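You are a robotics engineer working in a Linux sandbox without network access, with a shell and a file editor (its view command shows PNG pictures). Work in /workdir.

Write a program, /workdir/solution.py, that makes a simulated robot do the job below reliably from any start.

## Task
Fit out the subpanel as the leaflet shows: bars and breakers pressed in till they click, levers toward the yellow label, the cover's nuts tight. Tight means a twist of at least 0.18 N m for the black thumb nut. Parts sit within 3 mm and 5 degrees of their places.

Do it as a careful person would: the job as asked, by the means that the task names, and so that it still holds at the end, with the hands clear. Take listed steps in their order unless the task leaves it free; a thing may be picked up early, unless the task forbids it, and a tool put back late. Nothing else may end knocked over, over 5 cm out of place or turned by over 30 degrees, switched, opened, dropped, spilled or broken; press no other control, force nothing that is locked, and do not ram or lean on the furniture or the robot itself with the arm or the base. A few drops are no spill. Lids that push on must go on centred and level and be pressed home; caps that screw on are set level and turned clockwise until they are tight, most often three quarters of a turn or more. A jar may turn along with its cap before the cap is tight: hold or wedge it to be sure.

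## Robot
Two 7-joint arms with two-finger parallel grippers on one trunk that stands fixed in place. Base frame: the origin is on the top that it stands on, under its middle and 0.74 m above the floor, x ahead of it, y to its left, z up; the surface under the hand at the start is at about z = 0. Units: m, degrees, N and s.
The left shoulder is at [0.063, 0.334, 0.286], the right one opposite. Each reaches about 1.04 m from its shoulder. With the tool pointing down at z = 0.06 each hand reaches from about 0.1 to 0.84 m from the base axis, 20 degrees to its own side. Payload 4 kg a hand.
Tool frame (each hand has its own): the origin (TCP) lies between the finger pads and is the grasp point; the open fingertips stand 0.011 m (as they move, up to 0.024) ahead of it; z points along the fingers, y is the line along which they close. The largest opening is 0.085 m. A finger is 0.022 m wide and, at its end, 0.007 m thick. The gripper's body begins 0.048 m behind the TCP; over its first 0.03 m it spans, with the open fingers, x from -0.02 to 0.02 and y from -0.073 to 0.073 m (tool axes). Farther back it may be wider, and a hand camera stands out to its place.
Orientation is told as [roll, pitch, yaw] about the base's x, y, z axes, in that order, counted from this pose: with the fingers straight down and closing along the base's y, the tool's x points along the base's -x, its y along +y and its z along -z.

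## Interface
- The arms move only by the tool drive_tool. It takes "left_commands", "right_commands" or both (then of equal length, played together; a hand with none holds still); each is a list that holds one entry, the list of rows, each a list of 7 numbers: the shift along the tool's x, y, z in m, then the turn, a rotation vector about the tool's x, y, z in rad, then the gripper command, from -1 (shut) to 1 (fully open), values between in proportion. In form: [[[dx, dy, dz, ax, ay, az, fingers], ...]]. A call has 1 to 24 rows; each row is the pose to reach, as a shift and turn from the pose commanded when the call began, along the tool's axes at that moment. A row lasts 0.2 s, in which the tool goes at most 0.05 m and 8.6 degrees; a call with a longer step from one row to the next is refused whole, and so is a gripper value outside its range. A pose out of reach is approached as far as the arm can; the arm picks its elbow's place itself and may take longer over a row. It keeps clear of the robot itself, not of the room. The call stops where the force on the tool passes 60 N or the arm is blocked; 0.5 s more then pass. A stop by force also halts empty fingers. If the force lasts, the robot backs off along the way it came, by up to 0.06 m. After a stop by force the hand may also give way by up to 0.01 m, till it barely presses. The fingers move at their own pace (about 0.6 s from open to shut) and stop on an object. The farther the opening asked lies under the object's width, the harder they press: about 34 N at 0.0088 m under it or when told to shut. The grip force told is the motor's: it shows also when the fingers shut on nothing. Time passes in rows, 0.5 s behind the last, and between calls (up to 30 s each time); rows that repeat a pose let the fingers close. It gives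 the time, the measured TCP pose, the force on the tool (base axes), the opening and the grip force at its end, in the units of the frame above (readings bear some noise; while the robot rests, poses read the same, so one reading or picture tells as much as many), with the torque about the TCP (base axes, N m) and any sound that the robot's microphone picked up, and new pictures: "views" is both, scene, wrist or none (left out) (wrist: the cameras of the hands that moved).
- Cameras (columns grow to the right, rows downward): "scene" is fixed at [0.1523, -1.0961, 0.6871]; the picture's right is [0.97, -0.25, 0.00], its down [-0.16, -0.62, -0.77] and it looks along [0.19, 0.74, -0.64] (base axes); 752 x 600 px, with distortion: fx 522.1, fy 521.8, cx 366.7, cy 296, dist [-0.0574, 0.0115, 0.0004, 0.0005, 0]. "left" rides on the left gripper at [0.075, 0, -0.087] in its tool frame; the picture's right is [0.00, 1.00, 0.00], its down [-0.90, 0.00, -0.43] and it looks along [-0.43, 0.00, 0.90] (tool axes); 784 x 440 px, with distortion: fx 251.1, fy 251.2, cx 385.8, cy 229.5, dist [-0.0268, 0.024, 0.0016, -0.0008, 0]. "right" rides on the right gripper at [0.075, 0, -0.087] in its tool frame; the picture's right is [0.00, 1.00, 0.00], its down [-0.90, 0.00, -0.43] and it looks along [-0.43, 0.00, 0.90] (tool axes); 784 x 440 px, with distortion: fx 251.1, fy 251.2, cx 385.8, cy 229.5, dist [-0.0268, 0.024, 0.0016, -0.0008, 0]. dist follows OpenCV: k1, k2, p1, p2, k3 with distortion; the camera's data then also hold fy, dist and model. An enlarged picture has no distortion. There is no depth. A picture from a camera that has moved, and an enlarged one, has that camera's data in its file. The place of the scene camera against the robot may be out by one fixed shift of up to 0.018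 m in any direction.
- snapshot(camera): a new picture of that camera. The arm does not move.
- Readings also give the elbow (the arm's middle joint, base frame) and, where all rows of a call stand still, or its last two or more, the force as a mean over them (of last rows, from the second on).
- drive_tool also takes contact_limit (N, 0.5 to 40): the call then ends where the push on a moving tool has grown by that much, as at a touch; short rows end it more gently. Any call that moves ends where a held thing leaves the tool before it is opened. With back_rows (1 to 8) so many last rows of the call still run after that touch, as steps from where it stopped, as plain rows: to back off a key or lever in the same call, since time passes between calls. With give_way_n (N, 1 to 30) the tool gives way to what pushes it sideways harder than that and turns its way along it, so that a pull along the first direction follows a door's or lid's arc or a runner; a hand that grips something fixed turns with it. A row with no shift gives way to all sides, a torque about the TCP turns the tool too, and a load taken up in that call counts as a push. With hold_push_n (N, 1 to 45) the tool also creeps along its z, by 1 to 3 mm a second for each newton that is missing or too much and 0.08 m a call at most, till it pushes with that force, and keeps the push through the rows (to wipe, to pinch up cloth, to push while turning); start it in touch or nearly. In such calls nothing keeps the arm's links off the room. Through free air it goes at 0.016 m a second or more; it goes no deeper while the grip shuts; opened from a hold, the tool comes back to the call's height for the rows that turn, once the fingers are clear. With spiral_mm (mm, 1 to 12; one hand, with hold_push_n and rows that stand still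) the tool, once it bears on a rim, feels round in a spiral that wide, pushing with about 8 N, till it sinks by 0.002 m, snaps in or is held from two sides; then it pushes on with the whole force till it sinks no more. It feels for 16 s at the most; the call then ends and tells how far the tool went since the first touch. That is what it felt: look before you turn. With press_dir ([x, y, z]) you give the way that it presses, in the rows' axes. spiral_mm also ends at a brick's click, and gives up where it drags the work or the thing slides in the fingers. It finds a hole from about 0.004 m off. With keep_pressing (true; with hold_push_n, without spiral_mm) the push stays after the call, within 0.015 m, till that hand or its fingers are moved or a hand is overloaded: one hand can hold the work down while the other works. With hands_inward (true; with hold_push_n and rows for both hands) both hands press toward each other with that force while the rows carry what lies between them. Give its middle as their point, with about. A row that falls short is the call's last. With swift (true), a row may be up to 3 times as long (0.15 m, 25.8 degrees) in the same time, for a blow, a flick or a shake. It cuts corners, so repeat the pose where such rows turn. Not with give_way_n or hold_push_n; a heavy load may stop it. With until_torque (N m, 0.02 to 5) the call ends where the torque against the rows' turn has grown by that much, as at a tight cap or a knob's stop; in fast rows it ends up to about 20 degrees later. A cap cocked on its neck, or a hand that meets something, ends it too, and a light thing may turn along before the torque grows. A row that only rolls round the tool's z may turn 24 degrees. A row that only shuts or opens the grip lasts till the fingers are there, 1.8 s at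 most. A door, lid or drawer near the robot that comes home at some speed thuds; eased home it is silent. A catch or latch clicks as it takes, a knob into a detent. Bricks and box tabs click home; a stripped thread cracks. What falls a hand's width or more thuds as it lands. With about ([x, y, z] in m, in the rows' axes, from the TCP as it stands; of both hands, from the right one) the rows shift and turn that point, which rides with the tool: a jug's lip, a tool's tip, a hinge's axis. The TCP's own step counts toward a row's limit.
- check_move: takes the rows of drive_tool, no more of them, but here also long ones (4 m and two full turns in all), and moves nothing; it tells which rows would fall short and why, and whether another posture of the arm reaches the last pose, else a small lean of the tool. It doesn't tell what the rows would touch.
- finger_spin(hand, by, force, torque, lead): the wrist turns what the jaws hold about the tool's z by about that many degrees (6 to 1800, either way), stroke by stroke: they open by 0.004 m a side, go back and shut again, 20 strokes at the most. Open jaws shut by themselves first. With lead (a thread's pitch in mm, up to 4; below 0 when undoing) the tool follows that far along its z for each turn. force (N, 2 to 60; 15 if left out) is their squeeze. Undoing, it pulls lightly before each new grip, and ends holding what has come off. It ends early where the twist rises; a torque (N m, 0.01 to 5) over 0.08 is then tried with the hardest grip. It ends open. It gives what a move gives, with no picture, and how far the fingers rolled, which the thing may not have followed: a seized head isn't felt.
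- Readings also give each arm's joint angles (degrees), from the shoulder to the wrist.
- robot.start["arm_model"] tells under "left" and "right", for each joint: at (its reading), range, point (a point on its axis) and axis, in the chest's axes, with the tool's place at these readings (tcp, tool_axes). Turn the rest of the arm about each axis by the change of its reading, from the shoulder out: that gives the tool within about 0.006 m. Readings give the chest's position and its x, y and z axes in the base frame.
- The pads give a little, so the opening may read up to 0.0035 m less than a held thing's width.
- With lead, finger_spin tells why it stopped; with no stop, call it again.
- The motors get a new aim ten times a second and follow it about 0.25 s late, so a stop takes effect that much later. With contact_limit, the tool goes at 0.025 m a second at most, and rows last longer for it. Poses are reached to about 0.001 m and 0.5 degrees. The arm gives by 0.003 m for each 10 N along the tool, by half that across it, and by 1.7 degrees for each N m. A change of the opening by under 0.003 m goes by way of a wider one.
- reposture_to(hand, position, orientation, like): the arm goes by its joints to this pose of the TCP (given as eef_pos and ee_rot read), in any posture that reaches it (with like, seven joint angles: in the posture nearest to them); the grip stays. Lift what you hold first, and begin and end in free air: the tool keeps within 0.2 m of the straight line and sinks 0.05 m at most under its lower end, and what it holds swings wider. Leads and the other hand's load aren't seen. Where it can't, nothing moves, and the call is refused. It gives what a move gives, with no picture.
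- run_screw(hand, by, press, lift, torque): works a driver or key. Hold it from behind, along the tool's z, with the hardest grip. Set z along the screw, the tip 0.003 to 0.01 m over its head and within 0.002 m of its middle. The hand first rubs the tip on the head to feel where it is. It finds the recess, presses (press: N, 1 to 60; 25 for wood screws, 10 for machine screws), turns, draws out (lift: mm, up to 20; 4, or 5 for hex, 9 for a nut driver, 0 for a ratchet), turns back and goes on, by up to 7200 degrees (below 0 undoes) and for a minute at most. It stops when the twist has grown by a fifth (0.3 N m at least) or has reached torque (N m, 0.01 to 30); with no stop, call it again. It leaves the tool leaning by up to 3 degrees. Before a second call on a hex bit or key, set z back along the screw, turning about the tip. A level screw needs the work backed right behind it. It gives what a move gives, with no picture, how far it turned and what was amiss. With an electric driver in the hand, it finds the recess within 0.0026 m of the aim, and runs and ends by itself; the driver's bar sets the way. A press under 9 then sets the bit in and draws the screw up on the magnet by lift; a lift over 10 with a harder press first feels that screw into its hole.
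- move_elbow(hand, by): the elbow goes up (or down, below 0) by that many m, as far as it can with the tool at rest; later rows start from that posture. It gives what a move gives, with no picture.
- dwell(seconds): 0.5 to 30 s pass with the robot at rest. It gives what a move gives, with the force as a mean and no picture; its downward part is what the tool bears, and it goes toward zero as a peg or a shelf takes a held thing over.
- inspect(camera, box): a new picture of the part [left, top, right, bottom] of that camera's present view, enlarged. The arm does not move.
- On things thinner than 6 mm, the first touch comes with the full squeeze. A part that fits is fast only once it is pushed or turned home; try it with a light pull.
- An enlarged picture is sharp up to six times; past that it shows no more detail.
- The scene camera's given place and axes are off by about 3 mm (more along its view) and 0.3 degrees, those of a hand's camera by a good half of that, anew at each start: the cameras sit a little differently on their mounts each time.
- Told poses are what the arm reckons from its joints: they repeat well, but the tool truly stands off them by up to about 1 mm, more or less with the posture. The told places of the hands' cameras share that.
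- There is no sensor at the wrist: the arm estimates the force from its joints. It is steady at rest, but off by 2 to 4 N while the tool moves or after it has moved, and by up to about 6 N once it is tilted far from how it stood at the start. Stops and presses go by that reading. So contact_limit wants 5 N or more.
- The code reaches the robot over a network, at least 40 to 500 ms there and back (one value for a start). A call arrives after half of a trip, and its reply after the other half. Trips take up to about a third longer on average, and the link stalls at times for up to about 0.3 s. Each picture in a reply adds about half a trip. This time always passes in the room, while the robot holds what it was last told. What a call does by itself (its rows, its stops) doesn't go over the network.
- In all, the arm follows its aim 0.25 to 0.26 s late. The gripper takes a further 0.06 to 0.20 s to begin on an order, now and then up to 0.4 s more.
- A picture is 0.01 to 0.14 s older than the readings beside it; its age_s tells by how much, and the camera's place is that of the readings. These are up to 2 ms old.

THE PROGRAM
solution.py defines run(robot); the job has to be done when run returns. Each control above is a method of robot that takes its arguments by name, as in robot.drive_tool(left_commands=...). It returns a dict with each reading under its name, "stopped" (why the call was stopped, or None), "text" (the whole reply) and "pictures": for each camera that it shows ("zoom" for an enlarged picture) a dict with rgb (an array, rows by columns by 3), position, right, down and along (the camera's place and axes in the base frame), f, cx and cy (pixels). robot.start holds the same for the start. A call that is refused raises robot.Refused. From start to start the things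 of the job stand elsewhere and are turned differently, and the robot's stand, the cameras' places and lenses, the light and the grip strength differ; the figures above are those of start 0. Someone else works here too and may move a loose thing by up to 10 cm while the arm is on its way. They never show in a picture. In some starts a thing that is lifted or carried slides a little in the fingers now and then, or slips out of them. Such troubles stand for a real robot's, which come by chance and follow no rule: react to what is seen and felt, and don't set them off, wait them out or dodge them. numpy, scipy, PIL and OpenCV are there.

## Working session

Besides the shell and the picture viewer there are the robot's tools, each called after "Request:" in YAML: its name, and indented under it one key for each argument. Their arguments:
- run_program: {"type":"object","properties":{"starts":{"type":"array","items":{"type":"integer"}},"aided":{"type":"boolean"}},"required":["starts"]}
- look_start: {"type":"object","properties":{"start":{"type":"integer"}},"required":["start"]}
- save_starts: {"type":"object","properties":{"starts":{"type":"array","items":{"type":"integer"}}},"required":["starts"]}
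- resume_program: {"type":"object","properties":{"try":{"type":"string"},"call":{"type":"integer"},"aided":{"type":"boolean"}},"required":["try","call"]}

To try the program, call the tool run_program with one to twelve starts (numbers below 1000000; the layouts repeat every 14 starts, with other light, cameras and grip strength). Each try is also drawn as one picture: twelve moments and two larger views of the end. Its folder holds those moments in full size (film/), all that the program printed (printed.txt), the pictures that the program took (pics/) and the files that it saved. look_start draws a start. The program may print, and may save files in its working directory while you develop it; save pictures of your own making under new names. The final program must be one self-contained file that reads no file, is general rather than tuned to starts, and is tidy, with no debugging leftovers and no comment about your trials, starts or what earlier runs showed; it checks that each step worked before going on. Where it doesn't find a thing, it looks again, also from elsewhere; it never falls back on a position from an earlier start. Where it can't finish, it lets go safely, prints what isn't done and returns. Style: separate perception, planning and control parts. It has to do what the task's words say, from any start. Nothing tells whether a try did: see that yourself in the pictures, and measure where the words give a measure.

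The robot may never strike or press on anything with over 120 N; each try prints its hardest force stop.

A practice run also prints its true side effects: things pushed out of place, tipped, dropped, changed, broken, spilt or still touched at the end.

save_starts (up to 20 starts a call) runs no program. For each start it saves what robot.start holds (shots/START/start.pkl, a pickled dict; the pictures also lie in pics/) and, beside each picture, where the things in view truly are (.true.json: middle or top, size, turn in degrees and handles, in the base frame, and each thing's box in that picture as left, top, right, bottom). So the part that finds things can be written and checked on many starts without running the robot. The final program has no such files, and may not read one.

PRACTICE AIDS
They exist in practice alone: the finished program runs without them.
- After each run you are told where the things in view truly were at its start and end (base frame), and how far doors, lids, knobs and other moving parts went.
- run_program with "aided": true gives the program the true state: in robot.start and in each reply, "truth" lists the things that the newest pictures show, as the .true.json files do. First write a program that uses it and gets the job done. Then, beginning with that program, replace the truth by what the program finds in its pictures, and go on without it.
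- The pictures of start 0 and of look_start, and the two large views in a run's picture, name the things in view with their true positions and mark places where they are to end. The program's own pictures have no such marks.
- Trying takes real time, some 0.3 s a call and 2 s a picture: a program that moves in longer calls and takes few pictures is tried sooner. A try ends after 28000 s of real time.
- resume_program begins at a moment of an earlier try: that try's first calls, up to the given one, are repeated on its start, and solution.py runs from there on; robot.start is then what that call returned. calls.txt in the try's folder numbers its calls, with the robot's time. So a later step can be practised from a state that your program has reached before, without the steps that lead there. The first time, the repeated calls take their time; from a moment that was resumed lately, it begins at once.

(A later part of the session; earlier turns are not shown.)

```bash
cd /workdir && ls -la . src dev runs && wc -l src/*.py dev/*.py && head -c 9000 runs/007_start3/printed.txt
```

```text
.:
total 76
drwxr-xr-x  8 agent agent  4096 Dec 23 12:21 .
drwxr-xr-x 22 root  root   4096 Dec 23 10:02 ..
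drwxr-xr-x  2 agent agent  4096 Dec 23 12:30 dev
drwxr-xr-x  2 agent agent  4096 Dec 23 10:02 pics
drwxr-xr-x 10 agent agent  4096 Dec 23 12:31 runs
drwxr-xr-x 16 agent agent  4096 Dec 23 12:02 shots
-rw-r--r--  1 agent agent 41157 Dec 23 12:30 solution.py
drwxr-xr-x  2 agent agent  4096 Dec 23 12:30 src
drwxr-xr-x  3 agent agent  4096 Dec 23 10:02 start0

dev:
total 64
drwxr-xr-x 2 agent agent 4096 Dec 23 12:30 .
drwxr-xr-x 8 agent agent 4096 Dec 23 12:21 ..
-rw-r--r-- 1 agent agent 5453 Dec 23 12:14 base.py
-rw-r--r-- 1 agent agent  316 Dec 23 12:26 build.py
-rw-r--r-- 1 agent agent 4628 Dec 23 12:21 dims.py
-rw-r--r-- 1 agent agent 3743 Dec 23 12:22 dims2.py
-rw-r--r-- 1 agent agent 1657 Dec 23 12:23 dims3.py
-rw-r--r-- 1 agent agent 2141 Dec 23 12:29 lib.py
-rw-r--r-- 1 agent agent  901 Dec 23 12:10 mont.py
-rw-r--r-- 1 agent agent 1704 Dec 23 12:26 rec.py
-rw-r--r-- 1 agent agent  607 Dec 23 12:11 tri.py
-rw-r--r-- 1 agent agent 1715 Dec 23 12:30 x1.py
-rw-r--r-- 1 agent agent  629 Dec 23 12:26 x_survey.py
-rw-r--r-- 1 agent agent 4045 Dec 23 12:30 xp.py

runs:
total 40
drwxr-xr-x 10 agent agent 4096 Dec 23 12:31 .
drwxr-xr-x  8 agent agent 4096 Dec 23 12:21 ..
drwxr-xr-x  4 agent agent 4096 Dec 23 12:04 002_start3
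drwxr-xr-x  4 agent agent 4096 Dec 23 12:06 003_start3
drwxr-xr-x  4 agent agent 4096 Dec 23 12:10 004_start3
drwxr-xr-x  4 agent agent 4096 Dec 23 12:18 005_start3
drwxr-xr-x  4 agent agent 4096 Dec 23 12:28 006_start14
drwxr-xr-x  4 agent agent 4096 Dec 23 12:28 006_start16
drwxr-xr-x  4 agent agent 4096 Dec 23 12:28 006_start21
drwxr-xr-x  4 agent agent 4096 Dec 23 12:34 007_start3

src:
total 52
drwxr-xr-x 2 agent agent  4096 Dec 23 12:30 .
drwxr-xr-x 8 agent agent  4096 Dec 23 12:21 ..
-rw-r--r-- 1 agent agent  2399 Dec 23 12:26 00_head.py
-rw-r--r-- 1 agent agent  6184 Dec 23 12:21 10_shape.py
-rw-r--r-- 1 agent agent  4805 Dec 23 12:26 15_models.py
-rw-r--r-- 1 agent agent 11385 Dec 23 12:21 20_fit.py
-rw-r--r-- 1 agent agent  3866 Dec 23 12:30 40_kin.py
-rw-r--r-- 1 agent agent  5054 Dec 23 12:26 60_arm.py
   92 src/00_head.py
  106 src/10_shape.py
  100 src/15_models.py
  215 src/20_fit.py
   67 src/40_kin.py
  111 src/60_arm.py
  104 dev/base.py
    6 dev/build.py
   66 dev/dims.py
   59 dev/dims2.py
   25 dev/dims3.py
   34 dev/lib.py
   15 dev/mont.py
   35 dev/rec.py
   14 dev/tri.py
   29 dev/x1.py
   16 dev/x_survey.py
   68 dev/xp.py
 1162 total
calib right [345.6 220.9 -0.0 | -0.00 0.00 -90.79] 0.95 [ 0.28  1.8  -2.74] [-0.12 -0.07  0.23]
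seen 4 [187.8 -13.8 0.0 | -0.00 -0.00 160.27] 0.9
 down [0.1 -0.2 0.4 | -0.00 -0.10 0.27] F[-0.2, 0.3, 2.0] T[0.02, -0.26, -0.09] w22.4 g0 {}
 shut [0.1 -0.0 -0.6 | -0.00 -0.10 -0.23] F[-0.09, -0.34, 4.02] T[0.05, -0.11, -0.17] w8.9 g28 {}
 up [-0.0 0.2 -0.1 | -0.00 -0.10 -0.23] F[0.8, -0.2, -0.7] T[-0.03, -0.11, -0.1] w8.9 g27 {}
in hand 5 [-1.3 0.1 0.3 | -0.02 0.25 0.02] 0.64 70 [0.29 0.45 0.82] [0.98 0.89 0.56]
housing 6 [0.2 -0.1 0.4 | -0.01 -0.01 0.02] 0.89 454
[-0.3 0.4 -11.9 | 0.43 -0.05 -0.16] F[0.9, 0.3, 0.4] T[-0.08, 0.05, -0.1] w8.9 g28 {}
  z 9 [-0.7 0.0 -8.9 | 0.03 0.25 -0.16] F[0.07, -0.84, -0.07] T[0.15, -0.2, -0.14] w8.9 g28 {}
  z 7 [-0.6 0.0 -7.5 | 0.13 0.25 -0.16] F[-0.69, -0.19, 2.1] T[-0.06, -0.26, -0.1] w8.9 g28 {}
  z 5 [-0.6 -0.1 -7.2 | 0.13 0.15 -0.16] F[-0.2, -0.84, 5.35] T[-0.14, -0.09, -0.11] w8.9 g28 {'heard': 'snap'}
  z 3 [-0.2 0.1 -6.4 | 0.13 0.25 -0.16] F[-0.08, -1.12, 6.51] T[-0.2, 0.02, -0.12] w8.9 g28 {}
  z 1 [-0.1 0.0 -6.4 | -0.07 0.05 0.04] F[-1.65, -4.41, 13.44] T[-0.26, 0.02, 0.02] w9.2 g28 {}
  z -1 [-0.1 0.0 -6.4 | -0.07 -0.05 0.04] F[-4.25, -10.1, 25.4] T[-0.19, 0.17, -0.03] w9.2 g28 {}
  z -3 [-0.2 0.0 -6.0 | 0.03 -0.25 -0.06] F[-7.39, -15.58, 38.13] T[-0.33, 0.26, -0.07] w8.9 g28 {}
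  z -5 [-0.3 -0.3 -5.6 | 0.03 -0.15 -0.06] F[-11.41, -21.7, 53.27] T[-0.61, 0.43, -0.08] w8.9 g28 {}
[-0.1 -0.1 -5.3 | -0.07 -0.05 0.04] F[0.57, 0.15, 0.33] T[-0.22, -0.15, -0.29] w14.0 g0 {'heard': 'pop'}
[-0.8 66.3 30.9 | -2.37 -1.01 -179.83] 7
calib left [345.5 220.7 -0.0 | -0.00 0.00 -90.80] 0.92 [0.23 0.43 0.33] [ 0.14 -0.16  0.08]
seen 11 [329.6 478.9 3.9 | 0.01 0.02 -90.01] 0.94
 down [0.2 0.7 -0.2 | -0.01 0.02 -0.21] F[-1.0, -2.0, 1.2] T[0.38, -0.15, 0.23] w62.4 g0 {}
 shut [-0.2 0.2 -0.3 | -0.11 0.02 -0.21] F[-1.68, -1.84, 0.33] T[0.22, -0.19, 0.08] w50.0 g28 {}
 up [0.2 0.4 -0.1 | -0.21 0.02 -0.21] F[-0.4, -0.5, -3.0] T[0.04, -0.14, -0.05] w50.0 g28 {}
in hand 12 [-0.4 -0.5 0.0 | -0.08 -0.04 0.16] 0.76 224 [0.3  0.21 0.21] [0.24 0.37 0.25]
housing 13 [0.1 -0.1 0.5 | -0.03 0.02 -0.03] 0.93 438
[0.3 -0.1 -11.9 | 0.06 0.24 0.43] F[-0.6, -2.3, -2.0] T[0.34, -0.07, 0.15] w50.0 g27 {}
  z 9 [0.2 -0.2 -9.1 | 0.06 0.14 -0.07] F[1.36, -1.46, -1.19] T[0.22, 0.38, 0.15] w50.0 g28 {}
  z 7 [0.2 -0.2 -6.7 | 0.06 0.14 -0.07] F[0.13, -1.31, -1.29] T[0.17, 0.23, 0.16] w50.0 g28 {}
  z 5 [-0.1 -0.2 -5.2 | 0.06 0.04 -0.07] F[-0.34, 0.98, -2.54] T[0.02, 0.11, 0.19] w50.0 g28 {}
  z 3 [0.0 0.1 -3.0 | 0.16 -0.16 -0.07] F[0.47, 1.3, -0.95] T[0.04, 0.05, 0.15] w50.0 g28 {}
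  z 1 [-0.3 0.3 -1.3 | 0.06 -0.06 -0.07] F[0.33, -0.13, -1.45] T[0.25, 0.09, 0.08] w50.0 g28 {}
  z -1 [-0.3 0.0 -1.1 | 0.06 0.04 -0.07] F[0.1, -1.92, 3.02] T[0.4, 0.18, 0.18] w50.0 g28 {}
  z -3 [-0.8 0.0 -0.1 | 0.06 0.04 -0.07] F[-2.65, 0.91, 6.32] T[0.12, -0.13, 0.05] w50.0 g28 {'heard': 'snap'}
  z -5 [-0.8 0.0 -0.1 | 0.06 0.04 -0.07] F[-4.65, 3.84, 21.58] T[0.07, 0.08, 0.03] w50.0 g28 {}
  z -7 [-0.7 0.0 0.0 | 0.06 -0.16 -0.07] F[-7.7, 7.58, 39.95] T[0.08, 0.16, 0.02] w50.0 g27 {}
  z -9 [-0.8 0.3 -0.1 | 0.05 -0.06 -0.17] F[-11.64, 7.68, 60.28] T[0.14, 0.17, 0.06] w50.0 g28 {'stopped': 'stopped in row 3 (left hand): the force on the tool passed its limit at 65 N (the readings are from after the stop); the commanded pose is now the measured one', 'stops so far': '1, the hardest at 65 N', 'stopped in row 3 (left hand)': 'the force on the tool passed its limit at 65 N (the readings are from after the stop); the commanded pose is now the measured one'}
[-0.7 0.1 -0.2 | 0.05 -0.06 -0.17] F[0.47, -1.2, -0.27] T[0.12, 0.13, -0.05] w62.4 g0 {'stops so far': '1, the hardest at 65 N'}
[-75.8 -0.4 30.2 | 0.03 -0.71 0.04] 14
{'call': 164.15443396568298, 'n': 68, 'pic': 24.457560777664185}
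```

```bash
cd /workdir && cat src/00_head.py src/10_shape.py src/15_models.py
```

```text
"""Fit out the subpanel: bars, breakers, grommets, cover and thumb nuts, in the leaflet's order.

The file has five parts: geometry and the models of the things, perception, planning, control, and the job itself.
Poses are 4 x 4 matrices in the base frame, lengths are in metres (the models' tables are in millimetres).
"""
import functools
import itertools
import math

import cv2
import numpy as np
from scipy.spatial.transform import Rotation

MM = 0.001
UP = np.array([0.0, 0.0, 1.0])
TOOL_DOWN = np.diag([-1.0, 1.0, -1.0])


class Trouble(Exception):
    """A step did not work out."""


# ======================================================================================================================
# Geometry
# ======================================================================================================================

def frame(position=(0, 0, 0), axes=None):
    pose = np.eye(4)
    pose[:3, 3] = position
    if axes is not None:
        pose[:3, :3] = axes
    return pose


def shift(x=0.0, y=0.0, z=0.0):
    return frame((x, y, z))


def rotation(vector):
    return cv2.Rodrigues(np.asarray(vector, float))[0]


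def rotation_vector(axes):
    return Rotation.from_matrix(axes).as_rotvec()


def turn(axis, degrees):
    return frame(axes=rotation(np.eye(3)['xyz'.index(axis)] * math.radians(degrees)))


def standing(x, y, z, yaw):
    return shift(x, y, z) @ turn('z', yaw)


def inverse(pose):
    axes = pose[:3, :3].T
    return frame(-axes @ pose[:3, 3], axes)


def carry(pose, points):
    return np.asarray(points) @ pose[:3, :3].T + pose[:3, 3]


def nudged(pose, twist):
    """The pose moved by (x, y, z) and turned by a rotation vector, both in its own axes."""
    return pose @ frame(twist[:3], rotation(twist[3:]))


def yaw_of(pose):
    return math.degrees(math.atan2(pose[1, 0], pose[0, 0]))


def tilt_of(pose):
    return math.degrees(math.acos(np.clip(pose[2, 2], -1, 1)))


def distance(a, b):
    return float(np.linalg.norm(a[:3, 3] - b[:3, 3]))


def angle_between(a, b):
    return math.degrees(np.linalg.norm(rotation_vector(a[:3, :3].T @ b[:3, :3])))


def unit(vectors):
    return vectors / np.maximum(np.linalg.norm(vectors, axis=-1, keepdims=True), 1e-12)


def blend(a, b, share):
    spin = rotation_vector(a[:3, :3].T @ b[:3, :3])
    return frame(a[:3, 3] + share * (b[:3, 3] - a[:3, 3]), a[:3, :3] @ rotation(share * spin))


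# ======================================================================================================================
# Models of the things
# ======================================================================================================================

COLOURS = {
    'table': (215, 160, 100), 'hand': (30, 27, 24), 'black': (40, 38, 35), 'grey': (125, 118, 108),
    'rim': (195, 182, 168), 'plate': (210, 198, 185), 'board': (190, 120, 60), 'copper': (245, 150, 65),
    'red': (195, 35, 28), 'yellow': (235, 180, 35), 'blue': (45, 90, 180), 'green': (50, 145, 55),
    'white': (238, 230, 212), 'steel': (205, 195, 182), 'brass': (225, 175, 60), 'rust': (190, 95, 35)}
MATERIALS = list(COLOURS)
PALETTE = np.array(list(COLOURS.values()), float)
TABLE, HAND = MATERIALS.index('table'), MATERIALS.index('hand')


def box(material, x, y, z):
    """A box; each side is a (from, to) pair or a width about the middle, in millimetres."""
    spans = [sorted(s) if np.ndim(s) else (-s / 2, s / 2) for s in (x, y, z)]
    return MATERIALS.index(material), False, np.array(spans, float).T * MM


def drum(material, x, y, diameter, z):
    """An upright cylinder."""
    r = diameter / 2
    return MATERIALS.index(material), True, np.array([(x - r, x + r), (y - r, y + r), z], float).T * MM


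class Shape:
    """A rigid thing made of boxes and upright cylinders, with points spread along its edges."""

    def __init__(self, solids, spacing=3.0, counts=None):
        self.material = np.array([s[0] for s in solids])
        self.round = np.array([s[1] for s in solids])
        self.low, self.high = (np.array([s[2][i] for s in solids]) for i in (0, 1))
        self.middle = (self.low.min(0) + self.high.max(0)) / 2
        self.size = self.high.max(0) - self.low.min(0)
        self.radius = np.linalg.norm(self.size) / 2
        self.counts = counts if counts is not None else np.maximum(np.round((self.high - self.low) / (spacing * MM)), 1).astype(int)
        points, tangents = [], []
        for low, high, is_round, count in zip(self.low, self.high, self.round, self.counts):
            if is_round:
                angle = np.linspace(0, 2 * np.pi, max(10, 3 * count[0]), endpoint=False)
                ring = np.stack([np.cos(angle), np.sin(angle), 0 * angle], 1)
                for z in (low[2], high[2]):
                    points.append(np.r_[(low + high)[:2] / 2, z] + ring * (high - low)[0] / 2)
                    tangents.append(np.cross(UP, ring))
                continue
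            for axis, a, b in itertools.product(range(3), (low, high), (low, high)):
                edge = np.empty((count[axis], 3))
                edge[:, axis] = low[axis] + (high - low)[axis] * (np.arange(count[axis]) + 0.5) / count[axis]
                edge[:, (axis + 1) % 3], edge[:, (axis + 2) % 3] = a[(axis + 1) % 3], b[(axis + 2) % 3]
                if (high - low)[axis] > 1.5 * MM:
                    points.append(edge)
                    tangents.append(np.tile(np.eye(3)[axis], (count[axis], 1)))
        self.points, self.tangents = np.vstack(points), np.vstack(tangents)

    def edges(self, eye):
        """Edge points and their directions, with the cylinders' outlines as seen from the eye."""
        points, tangents = [self.points], [self.tangents]
        for low, high, count in zip(self.low[self.round], self.high[self.round], self.counts[self.round]):
            centre, radius = (low + high)[:2] / 2, (high - low)[0] / 2
            away = eye[:2] - centre
            spread = math.acos(min(1.0, radius / max(np.linalg.norm(away), 1e-9)))
            z = low[2] + (high - low)[2] * (np.arange(count[2]) + 0.5) / count[2]
            for angle in math.atan2(away[1], away[0]) + np.array([-spread, spread]):
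                x, y = centre + radius * np.array([math.cos(angle), math.sin(angle)])
                points.append(np.stack([x + 0 * z, y + 0 * z, z], 1))
                tangents.append(np.tile(UP, (len(z), 1)))
        return np.vstack(points), np.vstack(tangents)

    def cast(self, eye, rays):
        """For unit rays from the eye: how far each goes before it meets the shape, and the material there."""
        depth, material = np.full(len(rays), np.inf), np.full(len(rays), TABLE)
        to_middle = self.middle - eye
        close = np.flatnonzero(np.linalg.norm(np.cross(rays, to_middle), axis=1) < self.radius)
        if not len(close):
            return depth, material
        rays = np.where(np.abs(rays[close]) < 1e-9, 1e-9, rays[close])
        enter, leave = -np.inf, np.inf
        for axis in range(3):
            a = (self.low[:, axis] - eye[axis])[None] / rays[:, axis, None]
            b = (self.high[:, axis] - eye[axis])[None] / rays[:, axis, None]
            enter, leave = np.maximum(enter, np.minimum(a, b)), np.minimum(leave, np.maximum(a, b))
        if self.round.any():
            offset = eye[:2] - (self.low + self.high)[self.round, :2] / 2
            radius = (self.high - self.low)[self.round, 0] / 2
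            a, b = (rays[:, :2] ** 2).sum(1)[:, None], rays[:, :2] @ offset.T
            square = b * b - a * ((offset ** 2).sum(1) - radius ** 2)
            root = np.sqrt(np.maximum(square, 0))
            enter[:, self.round] = np.where(square > 0, np.maximum(enter[:, self.round], (-b - root) / a), np.inf)
            leave[:, self.round] = np.minimum(leave[:, self.round], (-b + root) / a)
        enter = np.where((enter < leave) & (enter > 0), enter, np.inf)
        first = enter.argmin(1)
        depth[close] = enter[np.arange(len(rays)), first]
        material[close] = np.where(np.isfinite(depth[close]), self.material[first], TABLE)
        return depth, material

    def gap(self, points):
        """Distance from each point to the shape; below zero inside."""
        off = np.abs(points[:, None] - (self.low + self.high) / 2)
        half = (self.high - self.low) / 2
        over = off - half
        radial = np.linalg.norm(off[:, self.round, :2], axis=2) - half[self.round, 0]
        over[:, self.round, 0], over[:, self.round, 1] = radial, np.minimum(radial, 0)
        return (np.linalg.norm(np.maximum(over, 0), axis=2) + np.minimum(over.max(2), 0)).min(1)


# The housing's frame: x along the row of slots, left to right as seen from the yellow label, which is on the -y wall.
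SLOT_PITCH, RIM_HEIGHT, STUD_TOP = 25.4, 71.0, 87.0
STUDS = ((-134.2, -74.0), (134.2, 74.0))


def housing_shape():
    solids = [box('board', 340, 224, (0, 20)), box('grey', 309, 193, (20, 24)), box('black', 211.5, 76, (24, 29.3))]
    for side, (x, y) in zip((-1, 1), STUDS):
        ends = (side * 155.1, side * 151.1)
        for material, wall, notch in (('grey', (20, 70.7), (20, 44.1)), ('rim', (70.7, RIM_HEIGHT), (44.1, 44.4))):
            solids += [box(material, 310.2, (side * 97.1, side * 93.1), wall), box(material, ends, 31, notch),
                       box(material, ends, (15.5, 93.1), wall), box(material, ends, (-93.1, -15.5), wall)]
        solids += [drum('grey', x, y, 18.2, (24, 70.7)), drum('rim', x, y, 18.2, (70.7, RIM_HEIGHT)),
                   drum('steel', x, y, 6, (RIM_HEIGHT, STUD_TOP - 1)),
                   box('black', 211.5, (side * 38, side * 43.1), (24, 38)),
                   box('black', 117.3, (side * 55.45, side * 76.75), (24, 33.8))]
    for i in range(9):
        x = (i - 4) * SLOT_PITCH
        solids.append(box('black', (x - 0.8, x + 0.8), 76, (29.3, 36)))
    for i in range(8):
        x, y = (i - 3.5) * SLOT_PITCH, 10 * (-1) ** i
        solids.append(box('copper', (x - 7, x + 7), (y - 14.3, y + 14.3), (29.3, 29.55)))
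    return Shape(solids, 5)


def cover_shape():
    solids = []
    for side, (x, y) in zip((-1, 1), STUDS):
        solids += [box('plate', 310, (side * 26.2, side * 97), (0, 3)), box('plate', (side * 103.5, side * 155), 52.4, (0, 3)),
                   box('black', 69, (side * 55.5, side * 66.5), (3, 21)), drum('black', x, y, 7.6, (2.9, 3.05))]
    return Shape(solids, 4)


def breaker_shape(colour, poles=1):
    """The lever is toward -y."""
    extra = (poles - 1) * SLOT_PITCH
    solids = [box('black', 22.6 + extra, 74.6, (0, 9)), box('black', 24.5 + extra, 75, (9, 40)),
              box(colour, 24.3 + extra, 49.8, (40, 55)), box('white', 19.2, (4.5, 19.7), (55, 55.1)),
              box('black', 12.2 + extra, (-16.7, -9.7), (55, 65))]
    solids += [drum('brass', (i - (poles - 1) / 2) * SLOT_PITCH, -31.4, 7.1, (40, 40.5)) for i in range(poles)]
    return Shape(solids, 2.5)


def bar_shape(base, strip):
    solids = [box(base, 110, 14, (0, 14.5)), box(strip, 98.3, 8.4, (14.5, 23.2))]
    return Shape(solids + [drum('steel', (i - 3.5) * 12.1, 0, 5.6, (23.2, 24)) for i in range(8)], 2.5)


def grommet_shape():
    cheeks = [box('black', (side * 2.6, side * 7.3), 40.1, (0, 30.7)) for side in (-1, 1)]
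    return Shape(cheeks + [box('black', 5.2, 29.6, (4, 30.7))], 1.5)


def nut_shape():
    return Shape([drum('black', 0, 0, 26.5, (7, 21)), drum('brass', 0, 0, 12, (0, 7))], 1.5)


def leaflet_shape():
    """The card, with its origin in the middle of the lower edge and y up its slope."""
    return Shape([box('white', 420, (0, 328), (-2, 0))], 12)


LEAFLET_SLOPE = 54.0
HOUSING, LEAFLET = housing_shape(), leaflet_shape()

# The gripper, in the tool's frame.
FULL_OPENING = 0.0853
CAMERA_ON_TOOL = frame((0.075, 0, -0.087), Rotation.from_matrix([[0, -0.903, -0.429], [1, 0, 0], [0, -0.429, 0.903]]).as_matrix())


def fingertip(opening):
    """How far the fingertips stand ahead of the TCP."""
    return (math.sqrt(57.5 ** 2 - (37 - (FULL_OPENING - opening) / MM / 2) ** 2) - 33) * MM


@functools.cache
def gripper_shape(opening_mm, camera=True, pad=0.0):
    """The gripper at an opening; `pad` makes it thicker all round."""
    inner, tip = opening_mm / 2, fingertip(opening_mm * MM) / MM

    def part(width, y, z):
        return box('hand', width + 2 * pad, (min(y) - pad, max(y) + pad), (min(z) - pad, max(z) + pad))

    solids = [part(30, (-22, 22), (-60, -45)), part(30, (-40, 40), (-95, -60)), drum('hand', 0, 0, 76, (-160, -95))]
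    for s in (-1, 1):
        solids += [part(22, (s * inner, s * (inner + 7)), (tip - 37.5, tip)),
                   part(16, (s * (inner + 7), s * (inner + 12.5)), (tip - 38, tip - 6)),
                   part(27, (s * inner, s * (inner + 18)), (tip - 42, tip - 37.5)),
                   part(30, (s * inner, s * (inner + 31)), (tip - 54, tip - 42))]
        for share in (0.2, 0.5, 0.8):
            y, z = inner + 7 + share * (6 - inner), tip - 45 + share * (-33 - tip)
            solids.append(part(39, (s * (y - 9), s * (y + 9)), (z - 9, z + 9)))
            y, z = inner + 25 + share * (33 - inner), tip - 50 + share * (-28 - tip)
            solids.append(part(16, (s * (y - 9), s * (y + 9)), (z - 9, z + 9)))
    if camera:
        solids += [box('hand', (63, 94), 32, (-113, -77)), box('hand', (-55, -30), 30, (-118, -77)),
                   box('hand', (30, 79), 96, (-172, -126))]
    return Shape(solids, 7)
```

```bash
cd /workdir && cat src/20_fit.py src/40_kin.py src/60_arm.py
```

```text
# ======================================================================================================================
# Perception: pictures, and models fitted to their edges
# ======================================================================================================================

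class Picture:
    """One camera picture. `fix` corrects the told camera pose; `hand` is the gripper that hides a part of the view."""

    def __init__(self, data, fix=None, hand=()):
        self.rgb = np.asarray(data['rgb'])
        self.smooth = cv2.GaussianBlur(self.rgb, (0, 0), 0.7)
        axes = np.array([data['right'], data['down'], data['along']], float).T
        self.told = frame(data['position'], Rotation.from_matrix(axes).as_matrix())
        self.focal = np.array([data['f'], data.get('fy', data['f'])], float)
        self.centre = np.array([data['cx'], data['cy']], float)
        self.lens = np.array(data.get('dist', np.zeros(5)), float)
        self.size = np.array(self.rgb.shape[1::-1])
        self.fix = np.zeros(6) if fix is None else fix
        self.hand = list(hand)

    @property
    def pose(self):
        return nudged(self.told, self.fix)

    @property
    def eye(self):
        return self.pose[:3, 3]

    def project(self, points, pose=None):
        local = carry(inverse(self.pose if pose is None else pose), points)
        flat = local[..., :2] / np.maximum(local[..., 2:], 1e-3)
        if self.lens.any():
            k1, k2, p1, p2, k3 = self.lens
            x, y = flat[..., 0], flat[..., 1]
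            r2 = np.minimum(x * x + y * y, 9.0)
            gain = 1 + r2 * (k1 + r2 * (k2 + r2 * k3))
            flat = np.stack([x * gain + 2 * p1 * x * y + p2 * (r2 + 2 * x * x),
                             y * gain + p1 * (r2 + 2 * y * y) + 2 * p2 * x * y], -1)
        return self.centre + self.focal * flat

    def rays(self, pixels):
        flat = (np.asarray(pixels, float).reshape(-1, 1, 2) - self.centre) / self.focal
        if self.lens.any():
            flat = cv2.undistortPoints(flat, np.eye(3), self.lens)
        return unit(np.c_[flat[:, 0], np.ones(len(flat))]) @ self.pose[:3, :3].T

    def on_level(self, pixels, z):
        """Where the pixels' rays meet the level z."""
        rays = self.rays(pixels)
        return self.eye + rays * ((z - self.eye[2]) / np.minimum(rays[:, 2], -1e-3))[:, None]

    def holds(self, pixels, border=2):
        return ((pixels > border) & (pixels < self.size - 1 - border)).all(-1)

    def sample(self, pixels):
        pixels = pixels.astype(np.float32)
        return cv2.remap(self.smooth, pixels[..., 0], pixels[..., 1], cv2.INTER_LINEAR,
                         borderMode=cv2.BORDER_REPLICATE).astype(np.float32)


def cast(bodies, eye, rays):
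    """The depth and material that each ray meets first among (shape, pose) pairs."""
    depth, material = np.full(len(rays), np.inf), np.full(len(rays), TABLE)
    for shape, pose in bodies:
        found, kind = shape.cast(carry(inverse(pose), eye), rays @ pose[:3, :3])
        material, depth = np.where(found < depth, kind, material), np.minimum(found, depth)
    return depth, material


class Outline:
    """The edge points of a posed shape that a picture should show, each with the change of colour across it."""

    LEAST_CONTRAST = 45

    def __init__(self, picture, shape, pose, others=()):
        self.picture, eye = picture, picture.eye
        local, tangents = shape.edges(carry(inverse(pose), eye))
        index = np.flatnonzero(picture.holds(picture.project(carry(pose, local)), 3))
        points = carry(pose, local[index])
        reach = np.linalg.norm(points - eye, axis=1)
        rays = unit(points - eye)
        bodies = [(shape, pose), *others, *picture.hand]
        seen = cast(bodies, eye, rays)[0] > reach - 0.4 * MM
        across = np.cross(rays, tangents[index] @ pose[:3, :3].T)
        seen &= np.linalg.norm(across, axis=1) > 0.25
        index, points, reach, rays, across = index[seen], points[seen], reach[seen], rays[seen], unit(across[seen])
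        steps = np.array([-2.2, -0.3, 0.3, 2.2])[:, None, None] / picture.focal[0]
        sides = cast(bodies, eye, unit(rays + steps * across).reshape(-1, 3))[1].reshape(4, -1)
        change = PALETTE[sides[2]] - PALETTE[sides[1]]
        keep = (sides[0] == sides[1]) & (sides[2] == sides[3]) & (sides != HAND).all(0)
        keep &= np.linalg.norm(change, axis=1) > self.LEAST_CONTRAST
        self.index, self.sides, self.change = index[keep], sides[1:3, keep], unit(change[keep])
        self.local, points = local[self.index], points[keep]
        self.pixels = picture.project(points)
        self.along = unit(picture.project(points + 1e-4 * tangents[self.index] @ pose[:3, :3].T) - self.pixels)
        aside = (picture.project(points + 1e-4 * across[keep]) - self.pixels) / 1e-4
        normal = self.along[:, ::-1] * (1, -1)
        self.normal = normal * np.sign((normal * aside).sum(1))[:, None]
        self.scale = float(np.median(np.abs((normal * aside).sum(1)))) if len(points) else 1.0

    def __len__(self):
        return len(self.local)

    def profiles(self, reach):
        """How steeply the colour changes in the expected way, at offsets (pixels) across each edge point."""
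        step = max(0.5, reach / 30)
        offsets = np.arange(-math.ceil(reach / step) - 2, math.ceil(reach / step) + 3) * step
        line = self.pixels[:, None] + offsets[:, None] * self.normal[:, None]
        colour = sum(self.picture.sample(line + k * self.along[:, None]) for k in (-1.5, 0, 1.5)) / 3
        level = (colour * self.change[:, None]).sum(2)
        span = 2 if step < 0.8 else 1
        slope = level[:, 2 + span:level.shape[1] - 2 + span] - level[:, 2 - span:-2 - span]
        return offsets[2:-2], slope

    def strength(self, slope):
        """Slopes as shares from 0 to 1, high only at the steepest place around."""
        around = cv2.dilate(slope.astype(np.float32), np.ones((1, 9), np.uint8))
        return np.clip(slope / np.maximum(around, 1e-3), 0, 1) ** 3 * np.clip((slope - 3) / 22, 0, 1)

    def match(self, reach):
        """The offset of the best edge within reach of each point, and a weight for it."""
        offsets, slope = self.profiles(reach)
        peaks = np.zeros_like(slope)
        peaks[:, 1:-1] = np.where((slope[:, 1:-1] >= slope[:, :-2]) & (slope[:, 1:-1] > slope[:, 2:]), slope[:, 1:-1], 0)
        best = np.clip((np.sqrt(np.maximum(peaks, 0)) * np.exp(-0.5 * (offsets / reach) ** 2)).argmax(1), 1, len(offsets) - 2)
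        rows = np.arange(len(best))
        a, b, c = slope[rows, best - 1], slope[rows, best], slope[rows, best + 1]
        fine = np.clip((c - a) / np.maximum(2 * (2 * b - a - c), 1e-6), -0.5, 0.5)
        return offsets[best] + fine * (offsets[1] - offsets[0]), np.clip((peaks[rows, best] - 4) / 25, 0, 1)

    def offsets(self, pose, camera=None):
        """How far (pixels) the edge points move across their edges with another pose of the thing or the camera."""
        return ((self.picture.project(carry(pose, self.local), camera) - self.pixels) * self.normal).sum(1)


class Fit:
    """A pose with the evidence for it: the share of expected edges that were found, their number, the pose's spread."""

    def __init__(self, pose, score=0.0, count=0, spread=None):
        self.pose, self.score, self.count = pose, score, count
        self.spread = np.full(6, np.inf) if spread is None else spread


def vote(pictures, shape, pose, grid, others=()):
    """The best of the poses nudged(pose, twist) for the twists in grid, by the edges that each would explain."""
    total, count = np.zeros(len(grid)), 0
    for picture in pictures:
        outline = Outline(picture, shape, pose, others)
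        if len(outline) < 5:
            continue
        slopes = np.stack([outline.offsets(nudged(pose, 1e-4 * e)) for e in np.eye(6)], 1) / 1e-4
        thin = max(1, len(outline) // 300)
        moved = slopes[::thin] @ grid.T
        offsets, slope = outline.profiles(min(np.abs(moved).max() + 2, 150))
        step = offsets[1] - offsets[0]
        blur = max(1, round(0.9 * MM * outline.scale / step))
        strength = cv2.dilate(outline.strength(slope)[::thin], np.ones((1, blur), np.uint8))
        strength = cv2.GaussianBlur(strength, (0, 0), sigmaX=0.5 * blur + 0.3, sigmaY=0.01)
        cells = np.clip(np.round((moved - offsets[0]) / step), 0, len(offsets) - 1).astype(np.int32)
        total += np.take_along_axis(strength, cells, 1).sum(0) * thin
        count += len(outline)
    return Fit(nudged(pose, grid[total.argmax()]), total.max() / (count + 10), count)


def twists(**ranges):
    """A grid of twists; each of x, y, z (mm) and rx, ry, rz (degrees) is given as (reach, step)."""
    axes = []
    for name, size in zip(('x', 'y', 'z', 'rx', 'ry', 'rz'), [MM] * 3 + [math.pi / 180] * 3):
        reach, step = ranges.get(name, (0, 1))
        axes.append(np.arange(-int(reach / step), int(reach / step) + 1) * step * size)
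    return np.stack(np.meshgrid(*axes), -1).reshape(-1, 6)


def spreads(x, y, z, rx, ry, rz):
    return np.r_[np.array([x, y, z]) * MM, np.radians([rx, ry, rz])]


def refine(pictures, shape, pose, spread, others=(), prior=None, reaches=(2.5, 1.5, 0.8, 0.6), camera_spread=None):
    """Draw the pose onto the pictures' edges. `spread` tells how far it may stray from `prior`, in its own axes.

    With `camera_spread`, the correction that the pictures share is fitted too.
    """
    prior = pose if prior is None else prior
    step = inverse(prior) @ pose
    state = np.r_[step[:3, 3], rotation_vector(step[:3, :3])]
    if camera_spread is not None:
        state, spread = np.r_[state, pictures[0].fix], np.r_[spread, camera_spread]
    score, count, normal = 0.0, 0, np.diag(spread ** -2.0)
    for reach in reaches:
        outlines = [o for o in (Outline(p, shape, nudged(prior, state[:6]), others) for p in pictures) if len(o) >= 5]
        if not outlines:
            return Fit(pose)

        def moved(s):
            return np.concatenate([o.offsets(nudged(prior, s[:6]), nudged(o.picture.told, s[6:]) if len(s) > 6 else None)
                                   for o in outlines])

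        slopes = np.stack([moved(state + 1e-5 * e) for e in np.eye(len(state))], 1) / 1e-5
        reach_px = [max(2.0, reach * MM * o.scale) for o in outlines]
        found, weight = (np.concatenate(v) for v in zip(*[o.match(r) for o, r in zip(outlines, reach_px)]))
        width = np.concatenate([np.full(len(o), r) for o, r in zip(outlines, reach_px)])
        noise = np.concatenate([np.full(len(o), 1.0 + 0.3 * MM * o.scale) for o in outlines])
        change = np.zeros(len(state))
        for narrow in (1.0, 0.6, 0.4, 0.4):
            error = found - slopes @ change
            w = weight / (1 + (error / (narrow * width)) ** 2) ** 2 / noise ** 2
            normal = slopes.T @ (w[:, None] * slopes) + np.diag(spread ** -2.0)
            change = np.linalg.solve(normal, slopes.T @ (w * found) - state / spread ** 2)
        state = state + change
        if camera_spread is not None:
            pictures[0].fix[:] = state[6:]
        hit = np.abs(found - slopes @ change) < noise
        score, count = float((np.minimum(1.5 * weight, 1) * hit).sum() / (len(hit) + 5)), len(hit)
    return Fit(nudged(prior, state[:6]), score, count, np.sqrt(np.diag(np.linalg.inv(normal)))[:6])


# ======================================================================================================================
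# Planning: the arms' kinematics
# ======================================================================================================================

class Chain:
    """One arm's joints, from the model that the robot tells at its start. Angles are in radians."""

    WRIST_TO_TCP = 0.31
    MARGINS = np.radians([6, 6, 6, 0, 6, 6, 6])

    def __init__(self, start, side):
        model = start['arm_model'][side]
        chest = frame(start['chest position'], np.array(start['chest axes']).T)
        self.zero = np.radians(model['at'])
        self.low, self.high = np.radians(model['range']).T + np.array([self.MARGINS, -self.MARGINS])
        self.low[3], self.high[3] = self.low[3] + math.radians(8), self.high[3] - math.radians(1)
        self.points, self.axes = carry(chest, model['point']), unit(np.array(model['axis']) @ chest[:3, :3].T)
        self.tool = chest @ frame(model['tcp'], Rotation.from_matrix(np.array(model['tool_axes']).T).as_matrix())
        self.cross = np.array([np.cross(np.eye(3), axis) for axis in self.axes])
        self.foot = self.points[0, :2]

    def forward(self, joints):
        """The tool's pose, and a point on each joint's axis with that axis."""
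        change = (joints - self.zero)[:, None, None]
        turns = np.eye(3) + np.sin(change) * self.cross + (1 - np.cos(change)) * (self.cross @ self.cross)
        axes, offset = np.eye(3), np.zeros(3)
        points, directions = np.empty((7, 3)), np.empty((7, 3))
        for i in range(7):
            points[i], directions[i] = axes @ self.points[i] + offset, axes @ self.axes[i]
            axes = axes @ turns[i]
            offset = points[i] - axes @ self.points[i]
        return frame(offset, axes) @ self.tool, points, directions

    def solve(self, pose, near=None):
        """Joint angles for a tool pose with the elbow straight up, or None where there are none."""
        wrist = pose[:3, 3] - self.WRIST_TO_TCP * pose[:3, 2] - self.points[1]
        if not 0.22 < np.linalg.norm(wrist) < 0.75:
            return None
        if near is None:
            joints = np.radians([0.0, 25, 0, 90, 0, 65, 0])
            joints[0] = math.atan2(wrist[1], wrist[0]) * np.sign(self.axes[0, 2])
            tool, _, directions = self.forward(joints)
            spin = tool[:3, :3].T @ pose[:3, :3]
            joints[6] = math.atan2(spin[1, 0] - spin[0, 1], spin[0, 0] + spin[1, 1]) * np.sign(directions[6] @ tool[:3, 2])
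        else:
            joints = near.copy()
        free = [0, 1, 3, 4, 5, 6]
        for _ in range(25):
            tool, points, directions = self.forward(joints)
            error = np.r_[pose[:3, 3] - tool[:3, 3], 0.3 * cv2.Rodrigues(pose[:3, :3] @ tool[:3, :3].T)[0][:, 0]]
            if np.abs(error).max() < 0.3 * MM:
                if near is None:
                    joints = (joints + np.pi) % (2 * np.pi) - np.pi
                return joints if ((joints > self.low) & (joints < self.high)).all() else None
            slopes = np.vstack([np.cross(directions, tool[:3, 3] - points).T, 0.3 * directions.T])[:, free]
            step = slopes.T @ np.linalg.solve(slopes @ slopes.T + 1e-4 * np.eye(6), error)
            joints[free] += step / max(1, np.abs(step).max() / 0.5)
        return None

    def links(self, joints):
        """Balls that cover the column, upper arm, forearm and wrist: their centres, radii, and which link each is of."""
        tool, points, _ = self.forward(joints)
        corners = [np.r_[self.foot, 0.02], points[1], points[3], points[5], tool[:3, 3] - 0.15 * tool[:3, 2]]
        centres = np.vstack([np.linspace(a, b, 12) for a, b in itertools.pairwise(corners)])
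        return centres, np.repeat([0.047, 0.055, 0.048, 0.043], 12), np.repeat(range(4), 12)


# ======================================================================================================================
# Control: one arm
# ======================================================================================================================

class Arm:
    """Moves one hand by poses in the base frame and takes its camera's pictures."""

    def __init__(self, robot, side):
        self.robot, self.side = robot, side
        self.chain = Chain(robot.start, side)
        self.reply = robot.start
        self.aim, self.opening = self.pose, FULL_OPENING
        self.camera_fix = np.zeros(6)
        lens = robot.start['pictures'][side]
        self.focal, self.centre = lens['f'], np.array([lens['cx'], lens['cy']])
        self.picture_size = np.array(lens['rgb'].shape[1::-1])

    def reading(self, name):
        return np.array(self.reply[f'{self.side}_{name}'], float)

    @property
    def pose(self):
        return frame(self.reading('eef_pos'), Rotation.from_euler('xyz', self.reading('ee_rot'), degrees=True).as_matrix() @ TOOL_DOWN)

    @property
    def joints(self):
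        return np.radians(self.reading('joint angles'))

    @property
    def width(self):
        return float(self.reading('gripper_width'))

    @property
    def stopped(self):
        return self.reply['stopped']

    def call(self, control, **arguments):
        try:
            self.reply = getattr(self.robot, control)(**arguments)
        except self.robot.Refused as refusal:
            raise Trouble(f'{control} was refused: {refusal}') from None
        return self.reply

    def rows(self, poses):
        fingers = float(np.clip(2 * self.opening / FULL_OPENING - 1, -1, 1))
        steps = [inverse(self.aim) @ pose for pose in poses]
        return {f'{self.side}_commands': [[[*s[:3, 3].tolist(), *rotation_vector(s[:3, :3]).tolist(), fingers] for s in steps]]}

    def follow(self, poses, **options):
        """Drive through the poses, one to a row. Returns whether the last one was commanded without a stop."""
        for first in range(0, len(poses), 24):
            part = poses[first:first + 24]
            self.call('drive_tool', views='none', **self.rows(part), **options)
            self.aim = part[-1]
            if self.stopped or distance(self.pose, self.aim) > 2.5 * MM or angle_between(self.pose, self.aim) > 2:
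                self.aim = self.pose
            if self.stopped:
                return False
        return True

    def steps(self, waypoints, step, rest=0):
        """Rows along the waypoints, none longer than `step` or 7.5 degrees, easing in and out."""
        poses = [self.aim, *waypoints]
        lengths = [max(distance(a, b) / step, angle_between(a, b) / 7.5, 1e-6) for a, b in itertools.pairwise(poses)]
        marks = np.r_[0, np.cumsum(lengths)]
        sizes = np.ones(math.ceil(marks[-1] - 1e-3) or 1)
        if len(sizes) > 2:
            sizes = np.r_[0.35, 0.7, sizes[2:], 0.65, 0.3]
        rows = []
        for mark in np.cumsum(sizes) / sizes.sum() * marks[-1]:
            i = min(np.searchsorted(marks, mark, 'right') - 1, len(lengths) - 1)
            rows.append(blend(poses[i], poses[i + 1], min(1.0, (mark - marks[i]) / lengths[i])))
        return rows + rows[-1:] * rest

    def move(self, *waypoints, step=0.044, rest=0, **options):
        return self.follow(self.steps(waypoints, step, rest), **options)

    def settle(self, target, tolerance=0.3 * MM):
        """Go to a pose nearby in free air and take out what error remains."""
        self.move(target, step=0.02, rest=1)
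        for _ in range(2):
            if distance(self.pose, target) < tolerance and angle_between(self.pose, target) < 0.3:
                break
            self.follow([self.aim @ inverse(self.pose) @ target] * 2)

    def set_fingers(self, opening):
        self.opening = opening
        self.follow([self.aim])

    def look(self, points, least=0.0):
        """An enlarged picture that holds these points, and at least `least` metres around them."""
        camera = self.pose @ CAMERA_ON_TOOL
        local = carry(inverse(camera), np.atleast_2d(points))
        depth = np.maximum(local[:, 2:], 0.02)
        pixels = self.centre + self.focal * local[:, :2] / depth
        margin = self.focal * least / depth + 4
        low, high = (pixels - margin).min(0), (pixels + margin).max(0)
        low, high = np.clip(low, 0, self.picture_size), np.clip(high, 0, self.picture_size)
        size = self.picture_size * max(((high - low) / self.picture_size).max(), 1 / 6)
        corner = np.clip((low + high - size) / 2, 0, self.picture_size - size)
        return self.picture([*corner, *(corner + size)])

    def picture(self, window):
        reply = self.robot.inspect(camera=self.side, box=[int(round(v)) for v in window])
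        data = reply['pictures']['zoom']
        hand = gripper_shape(round(self.width / MM), camera=False, pad=1.5)
        picture = Picture(data, self.camera_fix, [(hand, self.pose)])
        picture.tool = self.pose
        return picture
```

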